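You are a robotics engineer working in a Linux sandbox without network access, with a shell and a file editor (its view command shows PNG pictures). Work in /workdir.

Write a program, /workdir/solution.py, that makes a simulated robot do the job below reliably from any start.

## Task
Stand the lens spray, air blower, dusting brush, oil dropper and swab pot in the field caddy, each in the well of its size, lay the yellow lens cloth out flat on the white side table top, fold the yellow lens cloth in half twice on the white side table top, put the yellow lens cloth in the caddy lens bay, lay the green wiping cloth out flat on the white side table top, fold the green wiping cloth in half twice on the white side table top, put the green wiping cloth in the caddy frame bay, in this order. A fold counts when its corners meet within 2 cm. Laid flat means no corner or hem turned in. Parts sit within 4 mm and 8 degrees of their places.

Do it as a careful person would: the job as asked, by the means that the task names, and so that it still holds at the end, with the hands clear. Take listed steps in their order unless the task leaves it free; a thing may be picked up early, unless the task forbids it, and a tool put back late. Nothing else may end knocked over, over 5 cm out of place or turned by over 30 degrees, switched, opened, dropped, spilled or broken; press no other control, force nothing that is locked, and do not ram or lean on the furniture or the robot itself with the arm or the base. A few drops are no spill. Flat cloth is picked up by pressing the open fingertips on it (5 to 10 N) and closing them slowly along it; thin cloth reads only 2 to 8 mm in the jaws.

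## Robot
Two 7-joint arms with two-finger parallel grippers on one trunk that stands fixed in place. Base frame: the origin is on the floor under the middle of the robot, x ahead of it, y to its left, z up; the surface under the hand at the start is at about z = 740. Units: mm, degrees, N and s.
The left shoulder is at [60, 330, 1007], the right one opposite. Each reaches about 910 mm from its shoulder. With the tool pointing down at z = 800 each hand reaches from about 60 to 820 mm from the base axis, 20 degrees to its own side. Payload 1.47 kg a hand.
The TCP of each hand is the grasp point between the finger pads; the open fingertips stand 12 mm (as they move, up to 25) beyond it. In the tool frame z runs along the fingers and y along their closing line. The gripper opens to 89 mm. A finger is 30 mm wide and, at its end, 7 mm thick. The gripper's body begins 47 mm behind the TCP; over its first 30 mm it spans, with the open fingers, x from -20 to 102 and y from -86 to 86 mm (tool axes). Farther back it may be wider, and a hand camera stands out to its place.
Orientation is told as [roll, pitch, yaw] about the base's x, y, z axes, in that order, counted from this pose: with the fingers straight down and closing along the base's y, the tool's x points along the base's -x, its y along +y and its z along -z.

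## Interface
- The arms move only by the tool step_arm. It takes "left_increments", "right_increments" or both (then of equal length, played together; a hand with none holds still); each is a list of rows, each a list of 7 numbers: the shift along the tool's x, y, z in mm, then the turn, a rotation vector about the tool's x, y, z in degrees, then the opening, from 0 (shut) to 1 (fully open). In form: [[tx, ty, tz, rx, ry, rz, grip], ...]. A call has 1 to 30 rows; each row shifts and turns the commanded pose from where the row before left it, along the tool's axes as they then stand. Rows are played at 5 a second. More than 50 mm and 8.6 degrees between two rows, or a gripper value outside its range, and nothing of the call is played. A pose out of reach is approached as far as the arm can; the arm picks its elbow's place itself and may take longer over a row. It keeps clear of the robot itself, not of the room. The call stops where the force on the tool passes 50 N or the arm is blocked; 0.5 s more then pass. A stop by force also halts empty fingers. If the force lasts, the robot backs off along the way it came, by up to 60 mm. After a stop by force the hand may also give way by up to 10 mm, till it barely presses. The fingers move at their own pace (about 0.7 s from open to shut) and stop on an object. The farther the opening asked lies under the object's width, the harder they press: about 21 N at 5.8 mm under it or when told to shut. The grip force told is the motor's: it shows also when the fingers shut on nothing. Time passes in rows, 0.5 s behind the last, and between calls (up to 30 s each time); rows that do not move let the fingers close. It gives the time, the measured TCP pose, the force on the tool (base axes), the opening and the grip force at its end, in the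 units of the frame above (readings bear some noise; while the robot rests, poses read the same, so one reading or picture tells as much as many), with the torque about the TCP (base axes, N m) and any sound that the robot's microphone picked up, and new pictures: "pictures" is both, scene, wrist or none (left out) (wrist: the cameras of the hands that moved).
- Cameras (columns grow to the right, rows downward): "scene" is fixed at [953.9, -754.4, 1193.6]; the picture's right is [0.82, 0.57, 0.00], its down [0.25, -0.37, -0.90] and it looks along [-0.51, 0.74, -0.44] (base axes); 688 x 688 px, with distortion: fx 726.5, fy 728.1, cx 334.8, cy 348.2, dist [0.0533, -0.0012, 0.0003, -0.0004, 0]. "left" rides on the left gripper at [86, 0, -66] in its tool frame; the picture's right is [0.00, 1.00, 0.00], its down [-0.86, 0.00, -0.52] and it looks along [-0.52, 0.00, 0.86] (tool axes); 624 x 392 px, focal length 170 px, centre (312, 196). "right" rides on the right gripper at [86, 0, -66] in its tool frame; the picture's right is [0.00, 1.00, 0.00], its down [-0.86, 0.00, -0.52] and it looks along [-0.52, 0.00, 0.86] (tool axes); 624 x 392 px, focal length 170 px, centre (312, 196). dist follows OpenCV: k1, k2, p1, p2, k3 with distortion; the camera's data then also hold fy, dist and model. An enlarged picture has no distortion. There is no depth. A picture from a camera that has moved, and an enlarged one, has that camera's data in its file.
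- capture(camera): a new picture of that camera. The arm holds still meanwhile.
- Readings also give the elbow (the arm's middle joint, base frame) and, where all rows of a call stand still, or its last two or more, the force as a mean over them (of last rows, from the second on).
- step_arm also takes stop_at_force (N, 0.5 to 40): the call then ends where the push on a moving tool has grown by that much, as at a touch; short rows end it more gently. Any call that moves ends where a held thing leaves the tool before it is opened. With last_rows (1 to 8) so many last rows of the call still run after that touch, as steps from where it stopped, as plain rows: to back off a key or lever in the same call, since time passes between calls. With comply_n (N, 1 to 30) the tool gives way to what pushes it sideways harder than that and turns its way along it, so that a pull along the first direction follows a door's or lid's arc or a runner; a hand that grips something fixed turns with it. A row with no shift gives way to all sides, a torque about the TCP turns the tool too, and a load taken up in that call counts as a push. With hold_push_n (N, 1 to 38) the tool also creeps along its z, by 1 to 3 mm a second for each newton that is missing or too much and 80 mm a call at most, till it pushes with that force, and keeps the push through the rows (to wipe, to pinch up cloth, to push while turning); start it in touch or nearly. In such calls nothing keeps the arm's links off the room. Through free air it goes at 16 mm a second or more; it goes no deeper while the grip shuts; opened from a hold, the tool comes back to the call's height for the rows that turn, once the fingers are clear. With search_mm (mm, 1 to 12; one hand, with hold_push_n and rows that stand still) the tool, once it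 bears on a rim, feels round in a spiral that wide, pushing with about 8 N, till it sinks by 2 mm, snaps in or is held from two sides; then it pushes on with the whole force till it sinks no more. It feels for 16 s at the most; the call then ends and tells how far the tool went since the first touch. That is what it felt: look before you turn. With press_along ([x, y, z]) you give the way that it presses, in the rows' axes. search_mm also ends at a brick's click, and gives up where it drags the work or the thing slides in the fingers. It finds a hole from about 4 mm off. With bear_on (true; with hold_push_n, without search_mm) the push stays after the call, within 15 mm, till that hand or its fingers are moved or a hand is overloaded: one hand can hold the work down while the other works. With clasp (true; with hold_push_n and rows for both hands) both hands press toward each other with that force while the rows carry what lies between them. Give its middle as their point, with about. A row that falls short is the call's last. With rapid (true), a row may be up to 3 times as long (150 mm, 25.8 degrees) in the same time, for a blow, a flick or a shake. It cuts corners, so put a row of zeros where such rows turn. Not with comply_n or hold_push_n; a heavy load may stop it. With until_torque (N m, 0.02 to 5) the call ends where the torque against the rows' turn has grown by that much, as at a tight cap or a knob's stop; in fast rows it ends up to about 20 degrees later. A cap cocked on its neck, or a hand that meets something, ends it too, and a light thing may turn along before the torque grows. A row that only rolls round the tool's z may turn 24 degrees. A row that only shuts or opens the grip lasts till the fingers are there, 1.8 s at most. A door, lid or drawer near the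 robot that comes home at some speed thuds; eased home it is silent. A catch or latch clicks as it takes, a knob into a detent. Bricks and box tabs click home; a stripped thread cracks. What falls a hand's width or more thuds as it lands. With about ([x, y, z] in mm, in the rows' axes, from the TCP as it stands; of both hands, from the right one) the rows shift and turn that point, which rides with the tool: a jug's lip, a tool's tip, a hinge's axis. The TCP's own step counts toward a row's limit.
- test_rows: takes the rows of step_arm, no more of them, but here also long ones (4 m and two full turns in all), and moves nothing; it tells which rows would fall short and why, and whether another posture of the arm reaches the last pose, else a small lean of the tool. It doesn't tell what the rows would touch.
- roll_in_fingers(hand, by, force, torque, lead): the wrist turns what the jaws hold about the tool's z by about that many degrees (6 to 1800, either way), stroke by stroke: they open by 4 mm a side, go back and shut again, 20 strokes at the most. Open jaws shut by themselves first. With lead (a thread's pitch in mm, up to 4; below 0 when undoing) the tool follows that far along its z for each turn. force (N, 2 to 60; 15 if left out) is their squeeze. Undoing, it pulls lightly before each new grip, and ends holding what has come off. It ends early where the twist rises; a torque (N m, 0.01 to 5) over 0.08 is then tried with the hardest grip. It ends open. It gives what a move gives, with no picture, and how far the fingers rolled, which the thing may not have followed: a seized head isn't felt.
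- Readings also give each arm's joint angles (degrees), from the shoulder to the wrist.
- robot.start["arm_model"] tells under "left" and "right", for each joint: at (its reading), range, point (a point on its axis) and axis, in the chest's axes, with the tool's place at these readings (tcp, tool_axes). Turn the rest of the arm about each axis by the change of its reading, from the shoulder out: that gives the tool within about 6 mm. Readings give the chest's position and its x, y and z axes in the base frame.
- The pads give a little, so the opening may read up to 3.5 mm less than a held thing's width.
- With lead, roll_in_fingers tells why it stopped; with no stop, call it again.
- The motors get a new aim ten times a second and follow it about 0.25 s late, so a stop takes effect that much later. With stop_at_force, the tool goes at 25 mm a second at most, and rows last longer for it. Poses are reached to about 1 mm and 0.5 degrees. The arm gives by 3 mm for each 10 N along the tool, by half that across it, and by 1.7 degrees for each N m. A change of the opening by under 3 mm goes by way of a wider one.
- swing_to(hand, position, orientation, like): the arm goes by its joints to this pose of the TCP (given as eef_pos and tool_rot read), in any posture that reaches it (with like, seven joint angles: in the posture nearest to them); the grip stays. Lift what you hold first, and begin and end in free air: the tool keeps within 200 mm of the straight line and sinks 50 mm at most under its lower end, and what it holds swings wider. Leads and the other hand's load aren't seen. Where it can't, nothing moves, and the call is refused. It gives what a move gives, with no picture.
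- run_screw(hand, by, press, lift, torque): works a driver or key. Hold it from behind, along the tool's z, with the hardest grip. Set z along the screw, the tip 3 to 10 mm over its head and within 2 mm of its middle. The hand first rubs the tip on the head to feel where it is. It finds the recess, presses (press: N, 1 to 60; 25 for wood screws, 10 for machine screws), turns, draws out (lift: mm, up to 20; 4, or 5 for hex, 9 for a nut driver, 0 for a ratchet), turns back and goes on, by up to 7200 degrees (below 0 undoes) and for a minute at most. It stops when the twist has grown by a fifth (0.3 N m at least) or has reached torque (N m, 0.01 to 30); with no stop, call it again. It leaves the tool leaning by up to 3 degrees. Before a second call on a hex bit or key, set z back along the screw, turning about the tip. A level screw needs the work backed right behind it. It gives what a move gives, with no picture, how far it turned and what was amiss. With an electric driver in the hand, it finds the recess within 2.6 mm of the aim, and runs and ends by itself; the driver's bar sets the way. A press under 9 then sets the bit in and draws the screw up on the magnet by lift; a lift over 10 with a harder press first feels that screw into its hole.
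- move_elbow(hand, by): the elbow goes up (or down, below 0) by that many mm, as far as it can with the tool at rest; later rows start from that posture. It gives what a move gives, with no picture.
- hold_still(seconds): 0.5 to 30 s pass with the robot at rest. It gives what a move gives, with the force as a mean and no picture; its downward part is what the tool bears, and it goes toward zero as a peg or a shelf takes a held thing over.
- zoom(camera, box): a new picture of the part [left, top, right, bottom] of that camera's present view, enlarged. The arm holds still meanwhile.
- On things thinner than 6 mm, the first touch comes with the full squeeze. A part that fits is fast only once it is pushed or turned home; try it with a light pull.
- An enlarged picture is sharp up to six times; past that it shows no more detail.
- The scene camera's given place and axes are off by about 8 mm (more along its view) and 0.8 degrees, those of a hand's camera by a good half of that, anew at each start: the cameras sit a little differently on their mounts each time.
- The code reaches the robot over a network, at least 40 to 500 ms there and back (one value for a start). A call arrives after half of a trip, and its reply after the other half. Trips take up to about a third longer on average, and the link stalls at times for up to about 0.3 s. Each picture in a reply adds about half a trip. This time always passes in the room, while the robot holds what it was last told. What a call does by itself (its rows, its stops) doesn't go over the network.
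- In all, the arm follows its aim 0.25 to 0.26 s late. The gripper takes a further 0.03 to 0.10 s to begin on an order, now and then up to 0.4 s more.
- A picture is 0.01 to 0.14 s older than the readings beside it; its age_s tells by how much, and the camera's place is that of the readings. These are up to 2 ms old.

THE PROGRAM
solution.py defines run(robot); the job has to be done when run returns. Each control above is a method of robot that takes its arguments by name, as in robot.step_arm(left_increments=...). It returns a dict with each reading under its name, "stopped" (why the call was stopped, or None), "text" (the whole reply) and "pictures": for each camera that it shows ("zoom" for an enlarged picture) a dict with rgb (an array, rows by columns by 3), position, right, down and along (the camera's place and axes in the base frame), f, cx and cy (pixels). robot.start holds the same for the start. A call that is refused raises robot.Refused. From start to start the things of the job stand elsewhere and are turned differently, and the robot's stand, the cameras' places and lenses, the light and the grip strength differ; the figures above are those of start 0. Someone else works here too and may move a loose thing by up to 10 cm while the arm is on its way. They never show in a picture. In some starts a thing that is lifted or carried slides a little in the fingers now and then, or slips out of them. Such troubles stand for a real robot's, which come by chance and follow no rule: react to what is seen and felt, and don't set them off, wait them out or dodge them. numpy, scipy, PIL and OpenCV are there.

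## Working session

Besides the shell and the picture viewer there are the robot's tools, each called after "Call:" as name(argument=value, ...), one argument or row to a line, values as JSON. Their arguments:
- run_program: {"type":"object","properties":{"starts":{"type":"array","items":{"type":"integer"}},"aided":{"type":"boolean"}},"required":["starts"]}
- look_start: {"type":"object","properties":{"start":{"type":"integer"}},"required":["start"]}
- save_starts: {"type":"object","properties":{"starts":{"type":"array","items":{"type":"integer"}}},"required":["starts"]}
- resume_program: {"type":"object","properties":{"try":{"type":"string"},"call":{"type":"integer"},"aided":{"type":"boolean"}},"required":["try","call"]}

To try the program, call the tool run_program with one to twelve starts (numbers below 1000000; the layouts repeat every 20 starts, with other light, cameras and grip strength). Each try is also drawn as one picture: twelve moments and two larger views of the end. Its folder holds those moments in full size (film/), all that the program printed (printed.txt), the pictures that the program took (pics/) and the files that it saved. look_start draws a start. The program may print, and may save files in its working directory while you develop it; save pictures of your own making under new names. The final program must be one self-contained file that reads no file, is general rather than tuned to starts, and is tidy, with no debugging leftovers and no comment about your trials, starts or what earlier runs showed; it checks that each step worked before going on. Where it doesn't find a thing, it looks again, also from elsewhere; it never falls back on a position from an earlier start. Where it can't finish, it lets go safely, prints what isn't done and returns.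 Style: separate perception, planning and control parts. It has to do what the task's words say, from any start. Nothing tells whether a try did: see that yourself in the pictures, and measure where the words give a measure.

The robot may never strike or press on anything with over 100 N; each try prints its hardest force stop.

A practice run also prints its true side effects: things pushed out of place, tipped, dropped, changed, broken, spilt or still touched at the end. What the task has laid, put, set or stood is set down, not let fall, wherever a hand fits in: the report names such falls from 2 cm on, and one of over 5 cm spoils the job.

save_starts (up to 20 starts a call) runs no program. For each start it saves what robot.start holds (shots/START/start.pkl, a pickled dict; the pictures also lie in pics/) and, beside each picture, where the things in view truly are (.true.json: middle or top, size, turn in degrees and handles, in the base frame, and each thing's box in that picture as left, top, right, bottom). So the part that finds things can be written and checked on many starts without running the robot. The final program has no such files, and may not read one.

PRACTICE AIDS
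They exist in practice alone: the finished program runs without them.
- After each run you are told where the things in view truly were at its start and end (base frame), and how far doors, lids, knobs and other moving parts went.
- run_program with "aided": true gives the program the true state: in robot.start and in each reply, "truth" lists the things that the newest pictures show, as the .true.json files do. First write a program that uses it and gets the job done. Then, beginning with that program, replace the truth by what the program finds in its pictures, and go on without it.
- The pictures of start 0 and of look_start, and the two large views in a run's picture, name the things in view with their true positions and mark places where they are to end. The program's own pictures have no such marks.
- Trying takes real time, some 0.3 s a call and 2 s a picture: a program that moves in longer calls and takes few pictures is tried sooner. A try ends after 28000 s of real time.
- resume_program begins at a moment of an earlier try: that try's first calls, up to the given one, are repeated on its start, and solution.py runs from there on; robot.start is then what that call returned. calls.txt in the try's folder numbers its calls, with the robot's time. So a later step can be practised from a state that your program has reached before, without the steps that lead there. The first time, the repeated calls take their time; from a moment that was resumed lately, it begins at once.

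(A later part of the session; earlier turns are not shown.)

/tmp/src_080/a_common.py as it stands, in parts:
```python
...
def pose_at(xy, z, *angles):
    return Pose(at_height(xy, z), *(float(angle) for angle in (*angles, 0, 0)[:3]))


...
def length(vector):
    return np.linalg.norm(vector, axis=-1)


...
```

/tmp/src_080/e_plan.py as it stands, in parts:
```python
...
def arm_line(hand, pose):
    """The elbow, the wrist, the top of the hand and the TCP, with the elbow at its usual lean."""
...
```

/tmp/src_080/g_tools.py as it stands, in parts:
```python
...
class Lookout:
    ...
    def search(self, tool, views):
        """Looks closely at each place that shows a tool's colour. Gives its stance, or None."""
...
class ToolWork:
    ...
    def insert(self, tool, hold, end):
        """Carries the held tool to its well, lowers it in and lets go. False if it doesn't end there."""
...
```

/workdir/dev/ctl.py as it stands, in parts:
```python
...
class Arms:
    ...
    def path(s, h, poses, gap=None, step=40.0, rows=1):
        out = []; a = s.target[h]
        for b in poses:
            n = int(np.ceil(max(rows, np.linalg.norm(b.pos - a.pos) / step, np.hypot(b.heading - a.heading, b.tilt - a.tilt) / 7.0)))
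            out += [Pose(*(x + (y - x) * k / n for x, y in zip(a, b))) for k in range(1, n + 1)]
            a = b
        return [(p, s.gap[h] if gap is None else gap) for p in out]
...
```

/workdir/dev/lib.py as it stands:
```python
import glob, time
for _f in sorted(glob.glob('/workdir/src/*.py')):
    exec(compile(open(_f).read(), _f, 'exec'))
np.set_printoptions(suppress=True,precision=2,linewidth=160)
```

```bash
cd /workdir; cat src/g_tools.py
```

```text
# ======================================================================================
# Control: looking round, and standing the tools in their wells
# ======================================================================================

PARK = {"left": pose_at((300, 340), 1230, 0, 10), "right": pose_at((360, -300), 1000, 0, 15)}


class Lookout:
    """Keeps the scene up to date."""

    def __init__(self, arms):
        self.arms, self.scene = arms, Scene()

    def visit(self, gap=None, pictures="wrist", **poses):
        """Takes the empty hands up and over to these poses and gives the pictures from there."""
        arms = self.arms
        arms.follow({hand: [arms.lifted(hand, HOVER_Z), pose] for hand, pose in poses.items()},
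                    gap=gap, rest=3, pictures=pictures)
        views = arms.views()
        if "right" in poses:
            arms.untwist_right_arm()
        return views

    def free_hand(self, hand):
        """Parks the other hand, out of this one's way."""
        other = HANDS[hand == "left"]
        if not self.arms.reached(other, PARK[other]):
            self.visit(pictures="none", **{other: PARK[other]})

    def first_look(self):
        """Calibrates the hand cameras and finds the table, the caddy and the tools."""
        arms, scene = self.arms, self.scene
        views = arms.views()
        side = {hand: np.sign(arms.pose[hand].heading) for hand in HANDS}
        inward = (max(arms.position("left")[0], 500), min(arms.position("left")[1], 280))
        arms.go("left", pose_at(inward, 1020, 150 * side["left"]))
        arms.lean_elbow("left", np.mean(LEFT_LEAN))
        for left, right in ((((460, 270), 980, 90 * side["left"]), ((440, -110), 960, 95 * side["right"])),
                            (((440, 280), 1000, 0, 10), ((440, -110), 980, 0)),
                            (((500, 260), 960, -60), ((480, -150), 950, -80))):
            views += self.visit(left=pose_at(*left), right=pose_at(*right))
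        arms.mounts.update(calibrate_mounts(views))
        scene.table = find_table(views) or Frame((560, 0), 0)
        views += self.look_over(0)
        arms.mounts.update(calibrate_mounts(views))
        scene.table = find_table(views)
        note('mounts', arms.mounts, 'table', scene.table.origin, scene.table.angle)
        if scene.table is None:
            raise Trouble("the white side table was not found")
        self.find_caddy(views)
        self.find_tools(views)
        for cloth in CLOTHS:
            middle, radius = self.find_cloth(cloth, views)
            note(cloth.name, middle, radius, truth(cloth))
            scene.heaps[cloth] = Block(Frame(middle, 0), np.zeros(2), radius, TABLE_Z + 30)

    def look_over(self, round_number):
        """Pictures of the whole table, from other places in each round."""
        def over(x, y, z, heading, tilt):
            shift = 45.0 * toward(130.0 * round_number) * (round_number > 0)
            x, y = self.scene.table.to_base((x, y)) + shift
            return pose_at((np.clip(x, 400, 700), min(y, 280)), z, heading + 15 * (round_number % 3), tilt)

        return (self.visit(left=over(-160, 150, 980, 0, 30), right=over(-120, -260, 950, -10, 30))
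                + self.visit(left=over(-30, 130, 970, 20, 20), right=over(70, -250, 950, 20, 30)))

    def find_caddy(self, views=None):
        for round_number in range(1, 4):
            views = views or self.look_over(round_number)
            caddy = find_caddy(views)
            if caddy is not None:
                views.sort(key=lambda view: length(view.place[:2] - caddy.to_base((150, 0))))
                self.scene.caddy, quality = fit_caddy(views[:3], caddy, 8.0)
                note('caddy', self.scene.caddy.origin, self.scene.caddy.angle, quality)
                if quality > 0.25:
                    return
            views = None
        raise Trouble("the caddy was not found")

    def check_caddy(self, hand):
        """Measures the caddy from a hand that is over its wells. False if it isn't there."""
        corners = self.scene.caddy.to_base([(60, -95), (60, 95), (230, -95), (230, 95)])
        view = self.arms.look(hand, at_height(corners, TABLE_Z + CADDY_RIM))
        caddy, quality = fit_caddy([view], self.scene.caddy, 5.0)
        note('  caddy', caddy.to_base((150, 0)) - self.scene.caddy.to_base((150, 0)), caddy.angle, quality)
        if quality > 0.18:
            self.scene.caddy = caddy
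        return quality > 0.18

    def find_tools(self, views=None, round_number=1, doubted=None):
        """Finds each tool anew that isn't in its well. The doubted one may well have fallen over."""
        scene = self.scene
        views = views or self.look_over(round_number)
        for tool in TOOLS:
            if tool not in scene.seated:
                stance, like = find_standing(views, tool, scene.table)
                note(tool.name, stance and stance.foot[:2] - truth(tool), like)
                sure = like > (0.3 if tool == doubted else 0.13)
                scene.loose[tool] = stance if sure else self.search(tool, views)

    def search(self, tool, views):
        """Looks closely at each place that shows a tool's colour. Gives its stance, or None."""
        scene = self.scene
        fits = [fit_fallen(views, tool, spot) for spot in colour_spots(views, tool, scene.table)]
        note('  search', [(stance.foot + tool_height(tool) / 2 * stance.axis, like) for stance, like in fits], truth(tool, 3))
        for stance, _ in sorted(fits, key=lambda fit: -fit[1])[:3]:
            spot = stance.foot + main_band(tool)[1] * stance.axis
            stance, like = fit_fallen(self.circle_round(spot), tool, spot)
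            note('  close', stance.foot + tool_height(tool) / 2 * stance.axis, stance.axis * 100, like, truth(tool, 3), truth_tilt(tool))
            if like > 0.15:
                if stance.axis[2] > 0.98 and length(stance.foot - scene.seat(tool).foot) < 7:
                    scene.seated.add(tool)
                return standing(stance.foot, stance.foot[2]) if stance.axis[2] > 0.99 else stance
        return None

    def find_cloth(self, cloth, views=None):
        for round_number in range(1, 4):
            found = find_cloth(views or self.look_over(round_number), cloth, self.scene.table)
            if found is not None:
                return found
            views = None
        raise Trouble(f"the {cloth.name} was not found")

    def cloth_outline(self, cloth, place):
        """Looks at a cloth from straight above, beginning where it is believed to be."""
        arms, scene, best = self.arms, self.scene, None
        for count in range(4):
            by_caddy = scene.caddy.to_local(place)[1] < CADDY_SIZE[1] / 2
            hand, other = HANDS[::-1] if by_caddy else HANDS
            pose = viewing_pose(place, 290 if by_caddy else 370, 0, 10)
            pose.pos[1] = min(pose.pos[1], scene.table.origin[1] + TABLE_SIZE[1] / 2 - 120)
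            while reach_margin(hand, pose) < 10 and pose.pos[0] > 400:
                pose.pos[0] -= 20
            if length(arms.position(hand) - arms.position(other)) < 230:
                self.visit(None, "none", **{hand: arms.lifted(hand, HOVER_Z), other: PARK[other]})
            self.visit(None, "none", **{hand: pose, other: PARK[other]})
            frame = place + box_corners((260 if by_caddy else 360) + 80 * count)
            view = arms.look(hand, at_height(frame, TABLE_Z))
            outline, whole = find_outline(view, cloth, scene.table,
                                          at_height(place, TABLE_Z + 2 + CADDY_FLOOR * by_caddy))
            if outline is not None and whole and length(outline.middle - place) < 70:
                return outline
            best = outline or best
            place = self.find_cloth(cloth)[0] if outline is None else outline.middle
        if best is None:
            raise Trouble(f"the {cloth.name} was not found")
        return best

    def circle_round(self, spot):
        """Enlarged pictures of a spot from three sides."""
        hand = "left" if spot[1] > 0 and length((spot - SHOULDER["right"])[:2]) > 720 else "right"
        ahead, views = bearing(spot - SHOULDER[hand]), []
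        self.free_hand(hand)
        for turn in (180, -70, 70):
            pose = viewing_pose(spot[:2] + 85 * toward(ahead + turn), 295, ahead)
            pose.pos[1] = min(pose.pos[1], PARK["left"].pos[1])
            while reach_margin(hand, pose) < 10 and length(pose.pos[:2]) > 500:
                pose.pos[:2] -= 20 * toward(ahead)
            self.visit(FULL_GAP, "none", **{hand: pose})
            views.append(self.arms.look(hand, spot + at_height(box_corners(180), 0)))
        return views


class ToolWork:
    """Stands the tools in their wells. The left hand helps only where the right one can't reach."""

    def __init__(self, arms, lookout):
        self.arms, self.lookout, self.scene = arms, lookout, lookout.scene

    def stand_in_wells(self):
        scene, setbacks, tool = self.scene, 0, None
        while len(scene.seated) < len(TOOLS):
            loose = [each for each in (tool, *TOOLS) if each in TOOLS and each not in scene.seated]
            astray = [each for each in loose if scene.loose[each] is None or scene.loose[each].axis[2] < 0.99]
            tool = (astray or loose)[0]
            if scene.loose[tool] is not None:
                if tool in astray:
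                    self.recover(tool)
                elif self.stand_in_well(tool):
                    continue
            setbacks += 1
            if setbacks > 25:
                raise Trouble(f"the {tool.name} could not be stood in its well")
            self.lookout.find_tools(round_number=setbacks, doubted=tool)

    def stand_in_well(self, tool):
        """False if the upright tool doesn't end in its well."""
        scene = self.scene
        plan = plan_seating(tool, scene)
        if plan is None:
            near = self.neighbours(tool, scene.seat(tool).foot)
            if not self.shift_one_of([other for other in near if plan_seating(tool, scene, [other])]):
                self.recover(tool)
            return False
        hold = self.hover(tool, plan[0])
        return hold is not None and self.take(hold) and self.insert(tool, hold, plan[1])

    def holds(self, hold):
        return abs(self.arms.opening(hold.hand) - hold.width) < max(0.25 * hold.width, 4.5)

    def hover(self, tool, hold):
        """Measures a tool from just above it. Gives the hold set right, or None if it isn't there."""
        arms, hand, stance = self.arms, hold.hand, self.scene.stance(tool)
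        self.lookout.free_hand(hand)
        arms.go(hand, arms.lifted(hand, HOVER_Z), raised(hold.pose, HOVER_Z), gap=hold.gap, rest=3)
        found, quality = fit_tool([arms.look(hand, box_round(stance, tool, 20))], tool, stance, 12.0)
        note(tool.name, hand, hold.pose, 'room', clearance(hold.pose, hold.gap, self.scene.blocks(tool)), 'hover', found.foot + tool_height(tool) / 2 * found.axis - truth(tool, 3), quality)
        if quality < 0.27:
            return None
        self.scene.loose[tool] = found
        return hold._replace(pose=hold.pose._replace(pos=hold.pose.pos + found.foot - stance.foot))

    def take(self, hold):
        """Comes down round a tool and shuts the fingers. False, and open again, if it isn't held."""
        arms, hand, pose = self.arms, hold.hand, hold.pose
        stopped = (arms.go(hand, raised(pose, min(pose.pos[2] + 65, HOVER_Z)), step=30)
                   or arms.go(hand, pose, step=10, stop_at_force=6))
        if not stopped and arms.reached(hand, pose):
            arms.set_gaps([hand], hold.width + 3)
            arms.set_gaps([hand], 0.0)
            note('  closed', arms.opening(hand), arms.force(hand), arms.position(hand) - pose.pos)
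            if self.holds(hold):
                return True
            arms.set_gaps([hand], hold.gap)
        note('  not taken', stopped, arms.position(hand) - pose.pos)
        return False

    def carry(self, tool, hold, end):
        """Takes the held tool to just above the end pose. False if it is lost."""
        arms, scene, hand = self.arms, self.scene, hold.hand
        load = in_hand(tool_skin(tool, scene.loose[tool]), arms.pose[hand])
        scene.loose[tool] = None
        scene.seated.discard(tool)
        route = low_route(arms.pose[hand], end.pose, load, scene.blocks())
        if not arms.go(hand, *route, eased=True, rest=2) and self.holds(hold):
            return True
        self.give_up_load(hand)
        return False

    def give_up_load(self, hand):
        """Sets down on the free table whatever still hangs in the fingers."""
        arms = self.arms
        note('  lost', arms.opening(hand), arms.position(hand))
        if arms.opening(hand) > 1.5:
            spots, free = free_spots(self.scene)
            high = arms.lifted(hand, HOVER_Z + 30)
            handy = over_table(self.scene.table, spots, 90) & (length((spots - SHOULDER[hand])[:, :2]) < 680)
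            spot = spots[(np.minimum(free, 100) + 60 * handy - length(spots - high.pos) / 10).argmax()]
            arms.go(hand, high, pose_at(spot, high.pos[2], high.heading, high.tilt), eased=True)
            arms.go(hand, raised(arms.pose[hand], TABLE_Z + 20), step=10, stop_at_force=3)
            arms.set_gaps([hand], 60.0, 3)
        arms.go(hand, arms.lifted(hand, HOVER_Z))

    def insert(self, tool, hold, end):
        """Carries the held tool to its well, lowers it in and lets go. False if it doesn't end there."""
        arms, scene, hand = self.arms, self.scene, hold.hand
        behind = (hold.pose.pos - arms.position(hand))[:2] @ toward(hold.pose.heading)
        if not self.carry(tool, hold, end):
            return False
        if not self.lookout.check_caddy(hand):
            self.give_up_load(hand)
            self.lookout.find_caddy()
            return False
        foot = scene.seat(tool).foot - at_height(behind * toward(end.pose.heading), 0.0)
        if not self.feel_into_well(end._replace(pose=holding_pose(tool, foot, *end.pose[1:3]))):
            self.give_up_load(hand)
            return False
        arms.set_gaps([hand], end.gap, 2)
        arms.go(hand, arms.lifted(hand, HOVER_Z), eased=True, rest=2)
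        self.lookout.check_caddy(hand)
        seat = scene.seat(tool)
        _, quality = fit_tool([arms.look(hand, box_round(seat, tool, 15))], tool, seat, 2.0)
        note('  seated', quality, truth(tool, 3), truth_tilt(tool))
        if quality > 0.25:
            scene.seated.add(tool)
        return tool in scene.seated

    def feel_into_well(self, end):
        """Lowers the held tool till it stands on the well's floor, trying round about if it meets the rim."""
        arms, hand, pose = self.arms, end.hand, end.pose
        shifts = [np.zeros(2)] + [radius * toward(turn) for radius, count in ((1.4, 6), (2.8, 10), (4.4, 14))
                                  for turn in np.arange(count) * 360 / count * (count / 2 + 1) % 360 + radius * 20]
        for shift in shifts:
            aim = pose_at(pose.pos[:2] + shift, pose.pos[2] - 3, pose.heading, pose.tilt)
            over = raised(aim, max(arms.position(hand)[2] + 3, pose.pos[2] + CADDY_RIM))
            arms.go(hand, over, raised(over, over.pos[2] - 2), aim, step=5, stop_at_force=4)
            high = arms.position(hand)[2] - pose.pos[2]
            note('  high', high, shift, arms.position(hand)[:2] - aim.pos[:2], arms.opening(hand))
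            if not self.holds(end):
                return False
            if high < 17:
                return True
        return False

    def neighbours(self, tool, place):
        """The other tools near a place, the nearest first."""
        distances = {other: length((stance.foot - place)[:2]) for other in TOOLS if other != tool
                     for stance in [self.scene.stance(other)] if stance is not None}
        return [other for other in sorted(distances, key=distances.get) if distances[other] < 170]

    def recover(self, tool):
        """Brings a tool that has fallen, or is hard to get at, a step nearer to standing free."""
        scene = self.scene
        if self.shift_one_of([tool]):
            return
        stance = scene.stance(tool)
        near = self.neighbours(tool, stance.foot + tool.balance * stance.axis)
        if near and plan_shifting(tool, scene, near):
            if self.shift_one_of([other for other in near if plan_shifting(tool, scene, [other])] + near):
                return
        rolling = plan_rolling(tool, scene)
        note('  rolling', rolling)
        if rolling is not None and stance.axis[2] < 0.99:
            self.roll(*rolling)

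    def shift_one_of(self, tools):
        """Moves the first of these tools that can be taken to the free table. False if none can."""
        for tool in tools:
            plan = plan_shifting(tool, self.scene)
            note('  shift', tool.name, plan)
            if plan is not None:
                hold, end = self.hover(tool, plan[0]), plan[1]
                if hold is not None and self.take(hold) and self.carry(tool, hold, end):
                    self.set_down(end)
                    note('  set down', truth(tool, 3), truth_tilt(tool), np.round(self.arms.reply[end.hand + '_joint angles']))
                return True
        return False

    def set_down(self, end):
        arms, hand = self.arms, end.hand
        arms.go(hand, raised(end.pose, end.pose.pos[2] - 10), step=5, stop_at_force=3)
        arms.set_gaps([hand], end.gap, 3)
        pose = arms.pose[hand]
        arms.go(hand, pose._replace(pos=pose.pos - 45 * tool_axes(*pose[1:])[:, 2]), step=20)

    def roll(self, hand, pose, way):
        arms = self.arms
        self.lookout.free_hand(hand)
        arms.go(hand, arms.lifted(hand, HOVER_Z), raised(pose, HOVER_Z), gap=0.0)
        arms.go(hand, raised(pose, pose.pos[2] + 25))
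        if arms.go(hand, raised(pose, pose.pos[2] - 6), step=5, stop_at_force=2):
            arms.go(hand, shifted_by(arms.pose[hand], 40 * way), step=4, hold_push_n=3)
```

```bash
cd /workdir; grep -v '^ *$' runs/083_start244/printed.txt | cut -c1-200 | grep -n "" | sed -n '/r8[0-9][0-9]\]/,$p' | head -40; sed -n 1,84p src/e_plan.py
```

```text
73:[199 t430 r873]   release ((2.50 [571.2,96.6,771.4]))
74:[205 t442 r899] SEEN yellow 16832 [141.6,193.6] [17.8,27.1,69.7,32.4] open 0.27 top 785.0 [[531,277,752],[526,138,774],[504,227,755],[449,240,742]] 
75:[205 t442 r901]   single left [532.6,278.6]
76:[209 t451 r929]   pinched ((1.70 [558.9,232.2,767.2]))
77:[217 t472 r1012]   release ((1.70 [568.9,94.9,770.5]))
78:[227 t486 r1035] SEEN yellow 29394 [147.2,285.4] [7.9,64.8,38.7,35.6] open 0.46 top 774.0 [[344,228,743],[516,223,741],[608,90,744],[488,211,755]] 
79:[227 t486 r1035]   pair [504.0,270.8] [608.0,89.8] -1.49 best -1.49 h 29.88 (0 0)
80:[232 t499 r1071]   pinched ((1.80 [495.3,241.9,767.3]) (2.00 [573.3,136.0,766.4]))
81:[235 t506 r1107]   span 131.52 147.40 -36.37 away (1.80 2.00)
82:[238 t513 r1142]   release ((1.80 [574.8,250.1,769.1]) (2.00 [574.4,101.2,768.1]))
83:[243 t523 r1161] SEEN yellow 39439 [208.4,241.3] [5.1,2.6,80.6,16.3] open 0.62 top 768.0 [[431,306,741],[514,258,745],[582,50,744],[361,142,741]] 
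84:[243 t523 r1161]   pair [364.0,143.8] [582.0,50.8] 0.65 best 0.65 h 66.90 (0 0)
85:[248 t534 r1189]   pinched ((2.10 [410.2,134.8,766.0]) (1.90 [550.9,84.9,768.8]))
86:[251 t542 r1225]   span 149.29 151.71 -70.47 home (2.10 1.90)
87:[253 t548 r1251]   release ((2.10 [342.3,253.3,774.3]) (1.90 [343.3,99.8,773.7]))
88:[256 t555 r1263]   untwist [29.0,-50.9,-17.3,153.3,-20.0,62.9,23.5]
89:[260 t560 r1271] SEEN yellow 56543 [248.8,250.6] [22.7,13.1,19.0,12.2] open 0.89 top 756.0 [[563,310,742],[561,68,741],[323,71,743],[333,291,741]] 
90:[260 t560 r1271]   smooth left [323.6,307.4]
91:[265 t570 r1295]   smooth left [575.7,60.1]
92:[272 t585 r1324] SEEN yellow 59339 [249.6,256.5] [9.2,14.0,22.1,5.5] open 0.91 top 753.0 [[590,277,743],[606,38,741],[368,14,745],[353,256,741]] 
93:[272 t585 r1324]   smooth None [369.5,0.3]
94:[272 t585 r1324]   smooth None [618.1,23.2]
95:[274 t588 r1328] SEEN yellow 59255 [249.3,256.0] [9.6,13.0,21.0,5.7] open 0.91 top 753.0 [[590,277,743],[606,38,741],[368,14,745],[353,256,741]] 
96:[274 t588 r1328]   pair [590.2,275.2] [603.2,39.2] 2.54 best 2.54 h 3.15 (0 0)
97:[279 t600 r1356]   pinched ((1.60 [589.3,232.5,766.6]) (8.50 [592.5,79.6,766.7]))
98:[281 t606 r1380]   span 152.93 158.60 -1.20 away (1.60 2.00)
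99:[288 t617 r1424]   release ((1.60 [574.8,254.7,770.1]) (2.00 [575.1,96.5,768.2]))
100:[294 t628 r1445] SEEN yellow 57291 [250.6,251.5] [6.4,2.1,16.3,46.2] open 0.89 top 764.0 [[534,279,741],[587,52,742],[350,38,746],[343,289,741]] 
101:[294 t628 r1445]   smooth left [590.0,297.7]
102:[306 t649 r1485] SEEN yellow 60331 [252.2,254.6] [7.3,2.7,18.9,5.1] open 0.93 top 751.0 [[591,293,746],[587,52,742],[349,38,746],[344,288,741]] 
103:[310 t679 r1587]   pinched ((2.20 [373.1,160.7,766.7]) (2.00 [590.1,170.9,767.9]))
104:  [312] > taken
105:[312 t684 r1602]   hangs [[109,2,-141],[101,-5,-138],[-139,-2,-132],[-130,0,-138]]
106:[313 t688 r1619]   release ((2.20 [343.1,183.3,768.7]) (2.00 [561.1,186.6,768.1]))
107:[318 t699 r1636] SEEN yellow 31022 [125.9,255.1] [5.8,5.8,1.2,4.9] open 0.49 top 752.0 [[566,69,741],[555,69,749],[316,71,745],[320,70,741]] PAIRS 14
108:[318 t699 r1636] STEP halve True True
109:[324 t718 r1699]   pinched ((6.50 [439.2,176.5,769.4]) (5.20 [441.0,96.8,769.9]))
110:  [326] > taken
111:[326 t723 r1735]   hangs [[-10,-70,-135],[1,-67,-113],[-31,-63,-123],[-28,-62,-126]] (0.40 0.40 -27.43 -27.43 -27.43 -27.43 -27.43)
112:[327 t727 r1758]   release ((3.00 [488.8,215.3,772.6]) (2.80 [490.5,134.8,770.2]))
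# ======================================================================================
# Planning: reach, clearance and the tools' ways
# ======================================================================================

HOLD_TILTS, HOVER_Z = (30.0, 20.0), 935.0

# An obstacle that stands on the table: a rectangle, grown by a radius, up to a height.
Block = namedtuple("Block", "frame half radius top")

# How a hand holds a tool: its pose, the width between the jaws, and their gap when they are open.
Hold = namedtuple("Hold", "hand pose width gap")


class Scene:
    """What is believed of the table, the caddy, the tools and the cloths that lie about."""

    def __init__(self):
        self.table = self.caddy = None
        self.loose, self.seated, self.heaps = {}, set(), {}

    def seat(self, tool):
        """The tool's stance in its well."""
        return standing(self.caddy.to_base(tool.well), TABLE_Z + CADDY_FLOOR)

    def stance(self, tool):
        return self.seat(tool) if tool in self.seated else self.loose.get(tool)

    def blocks(self, *without):
        """All that a hand has to keep clear of. Beyond the table's sides are a bench and a wall."""
        def block(frame, middle, half, radius, top):
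            return Block(Frame(frame.to_base(middle), frame.angle), np.array(half), radius, top)

        beside = TABLE_SIZE[1] / 2 + 500
        overhang = min(self.table.to_local(self.caddy.to_base(box_corners(CADDY_SIZE)))[:, 1].min() - 515, -beside)
        blocks = [block(self.table, (0, overhang), (900, 500), 0, TABLE_Z + 50),
                  block(self.table, (0, -beside - 50), (900, 500), 0, TABLE_Z + 90),
                  block(self.table, (0, beside - 12), (900, 500), 0, TABLE_Z + 2000)]
        half, top = CADDY_SIZE / 2 - 1.5, TABLE_Z + CADDY_WALL
        blocks += [block(self.caddy, (0, y), (half[0], 0), 1.5, top) for y in (-half[1], half[1])]
        blocks += [block(self.caddy, (x, 0), (0, half[1]), 1.5, top)
                   for x in (half[0], -half[0], *(c.bay[0] + BAY_SIZE[0] / 2 + 1.5 for c in CLOTHS))]
        for tool in TOOLS:
            blocks.append(block(self.caddy, tool.well, (0, 0), tool.well_radius + 3,
                                TABLE_Z + CADDY_RIM))
            stance = self.stance(tool)
            if tool not in without and stance is not None:
                for height in np.linspace(tool_height(tool), 5, 10):
                    middle, radius = stance.foot + height * stance.axis, tool_radius(tool, height)
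                    blocks.append(Block(Frame(middle[:2], 0), np.zeros(2), radius,
                                        middle[2] + radius * length(stance.axis[:2])))
        return blocks


def free_spots(scene, *without):
    """Spots on the table, and how far each one is from the caddy and whatever else is about."""
    spots = table_grid(scene.table, TABLE_Z)[12:-12:6, 12:-12:6].reshape(-1, 3)
    blocks = [Block(scene.caddy, CADDY_SIZE / 2, 0, 0), *scene.blocks(*without), *scene.heaps.values()]
    return spots, np.min([level_gap(block, spots) for block in blocks], axis=0)


def reach_margin(hand, pose):
    """How much farther (mm) the arm could stretch in this pose; below 0 it falls short."""
    fingers = tool_axes(*pose[1:])[:, 2]
    wrist = pose.pos - 247.0 * fingers - SHOULDER[hand]
    along = wrist @ fingers
    stretch = np.hypot(along, length(wrist - along * fingers) - 76.0)
    twist = 155.0 - abs(pose.heading - bearing(wrist))
    least = 195.0 if hand == "left" else 160.0
    return float(min(640.0 - stretch, stretch - least, 4 * twist, length(wrist[:2]) - 170.0))


def arm_line(hand, pose):
    """The elbow, the wrist, the top of the hand and the TCP, with the elbow at its usual lean."""
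    fingers, lean = tool_axes(*pose[1:])[:, 2], toward(35.0 if hand == "left" else 0.0)
    wrist = top = pose.pos - 247.0 * fingers
    for _ in range(3):
        way, span = unit(wrist - SHOULDER[hand]), min(length(wrist - SHOULDER[hand]), 645.0)
        along, right = (span ** 2 + 298.0 ** 2 - 351.0 ** 2) / (2 * span), unit(np.cross(way, UP))
        elbow = (SHOULDER[hand] + along * way
                 + np.sqrt(298.0 ** 2 - along ** 2) * (lean @ [np.cross(right, way), right]))
        wrist = top + 76.0 * unit(np.cross(fingers, np.cross(elbow - top, fingers)))
    return np.array([elbow, wrist, top, pose.pos])
```

```bash
cd /workdir; cat > /tmp/pm.py <<'E'
import sys,glob,re,json; sys.path.insert(0,'/workdir/dev')
from lib import *
R=[]
for d in sorted(glob.glob('/workdir/runs/07*')+glob.glob('/workdir/runs/08*')):
    try: L=open(d+'/printed.txt').read().split('\n')
    except: continue
    for i,l in enumerate(L):
        m=re.search(r"pair .* h (-?[\d.]+) \((-?[\d.]+) (-?[\d.]+)\)",l)
        if not m: continue
        seg=[]
        for x in L[i+1:i+14]:
            if 'SEEN' in x: break
            seg.append(x)
        p=[x for x in seg if 'pinched ((' in x]
        if not p: continue
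        P=[np.array(json.loads(x)) for x in re.findall(r'\[[-\d.]+,[-\d.]+,[-\d.]+\]',p[0])]
        if len(P)<2: continue
        h=float(m[1]); poses={k:pose_at(q[:2],q[2],h,float(t)) for k,q,t in zip(HANDS,P,(m[2],m[3]))}
        A,B=(arm_line(k,poses[k]) for k in HANDS)
        dist=lambda a,b:length(np.linspace(*a,12)[:,None]-np.linspace(*b,12)).min()
        bad=any('leant on' in x or 'other arm' in x for x in seg)
        R.append((dist(A[1:3],B[1:3]),dist(A[:2],B[1:3]),dist(A[1:3],B[:2]),length(P[0]-P[1]),h,bad,d[-12:],m[2],m[3],P[0][:2].round(),P[1][:2].round()))
print(len(R))
for r in sorted(R,key=lambda r:min(r[:3]))[:32]: print('%4.0f %4.0f %4.0f span %4.0f h %4.0f'%r[:5],*r[5:])
print([ (round(min(r[:3])),r[6]) for r in R if r[5]])
print(np.percentile([min(r[:3]) for r in R],[5,10,20,30,50]))
E
python3 /tmp/pm.py; grep -v '^ *$' runs/083_start244/printed.txt | cut -c1-200 | sed -n 60,73p
```

```text
403
  97  149  104 span  104 h   64 False 081_start219 0 0 [463.  65.] [550.   7.]
  98  115  158 span  100 h  -13 False 071_start152 0 0 [346. 185.] [337.  86.]
 101  148  110 span  106 h   48 False 082_start222 0 0 [557.  72.] [635.   1.]
 101  122  146 span  102 h  -17 False 081_start206 0 0 [587. 120.] [575.  19.]
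 102  164  102 span  132 h   59 False 082_start222 0 0 [545.  17.] [666. -37.]
 102  149  114 span  105 h   37 True 082_start227 0 0 [532.  77.] [606.   2.]
 102  159  102 span  124 h   73 False 082_start227 0 0 [458. 146.] [578. 114.]
 103  151  107 span  108 h   94 False 083_start248 -10 0 [392. 147.] [499. 158.]
 104  154  112 span  110 h   69 False 083_start248 0 0 [386. 200.] [488. 159.]
 104  147  127 span  104 h   20 False 080_start181 0 0 [601. 105.] [657.  17.]
 106  142  147 span  106 h   11 False 081_start201 0 0 [504. 161.] [536.  59.]
 107  119  157 span  109 h    1 False 071_start157 0 0 [342. 267.] [352. 158.]
 107  107  177 span  139 h  -51 True 083_start248 0 0 [459.  89.] [360.  -8.]
 107  148  141 span  107 h   14 False 081_start201 0 0 [626. 106.] [660.   4.]
 108  151  144 span  108 h   25 False 083_start240 0 0 [525. 100.] [563.  -1.]
 108  136  150 span  108 h    3 False 082_start227 0 0 [508. 180.] [528.  74.]
 109  160  133 span  109 h   51 False 081_start219 0 0 [360. 205.] [444. 136.]
 109  153  144 span  109 h   26 False 080_start180 0 0 [518. 101.] [560.  -0.]
 110  110  169 span  136 h  -25 False 080_start195 0 0 [537. 171.] [467.  55.]
 110  110  175 span  134 h  -72 False 071_start157 0 -10 [509.  20.] [383. -24.]
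 110  112  167 span  124 h  -25 True 071_start158 0 0 [407. 195.] [367.  78.]
 111  165  111 span  122 h   95 False 081_start217 0 10 [371. 194.] [492. 205.]
 118  189  111 span  161 h   90 False 081_start217 0 0 [382. 165.] [542. 175.]
 112  164  147 span  112 h   34 False 082_start229 0 0 [363. 161.] [429.  71.]
 112  166  149 span  112 h   29 False 080_start190 0 0 [361. 122.] [419.  26.]
 112  112  156 span  125 h  -29 True 083_start243 0 -10 [516. 315.] [459. 204.]
 117  190  112 span  159 h   94 False 080_start188 0 0 [334. 161.] [493. 174.]
 113  156  141 span  113 h   23 False 083_start251 0 0 [505. 128.] [563.  32.]
 113  113  177 span  137 h  -70 False 071_start158 0 -10 [521.  11.] [392. -36.]
 113  151  137 span  113 h   36 False 071_start153 0 0 [527. 200.] [597. 111.]
 113  117  162 span  114 h  -45 False 082_start236 0 -10 [456. 126.] [377.  44.]
 115  114  177 span  152 h  -22 False 083_start254 0 0 [461. 279.] [407. 137.]
[(110, '071_start158'), (120, '082_start222'), (102, '082_start227'), (112, '083_start243'), (107, '083_start248')]
[110.31 117.07 122.11 126.8  136.23]
[136 t288 r514]   pair [345.3,272.2] [354.3,28.2] 1.07 best 1.73 h 2.11 (0 0)
[140 t299 r528]   pinched ((2.30 [357.2,233.6,766.0]) (2.00 [362.3,71.5,766.2]))
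[142 t306 r552]   span 162.18 177.80 -1.80 home (2.30 2.00)
[144 t312 r570]   release ((2.30 [345.1,265.7,770.5]) (2.00 [345.8,86.4,769.7]))
[150 t322 r582] SEEN yellow 60306 [250.7,256.6] [16.4,7.8,23.2,4.6] open 0.94 top 756.0 [[581,311,741],[566,65,741],[334,58,741],[331,292,741]] 
[150 t322 r582]   smooth left [326.9,305.0]
[155 t333 r598]   smooth left [588.0,58.9]
[162 t347 r620] SEEN yellow 61159 [253.0,254.5] [8.0,6.5,26.0,4.7] open 0.95 top 750.0 [[583,309,741],[570,65,741],[341,51,741],[331,297,741]] 
[162 t347 r620]   smooth left [591.9,54.5]
[173 t368 r667]   untwist [2.9,-19.2,41.7,144.4,-13.4,27.5,51.3]
[185 t391 r721] SEEN yellow 6468 [74.0,202.0] [0.0,74.0,27.5,0.0] open 0.2 top 971.0 [[508,274,761],[528,241,932],[498,232,809],[404,312,741]] 
[185 t391 r721]   single left [255.6,488.3]
[191 t406 r761]   pinched ((2.90 [311.7,448.2,770.6]))
[199 t430 r873]   release ((2.50 [571.2,96.6,771.4]))
```

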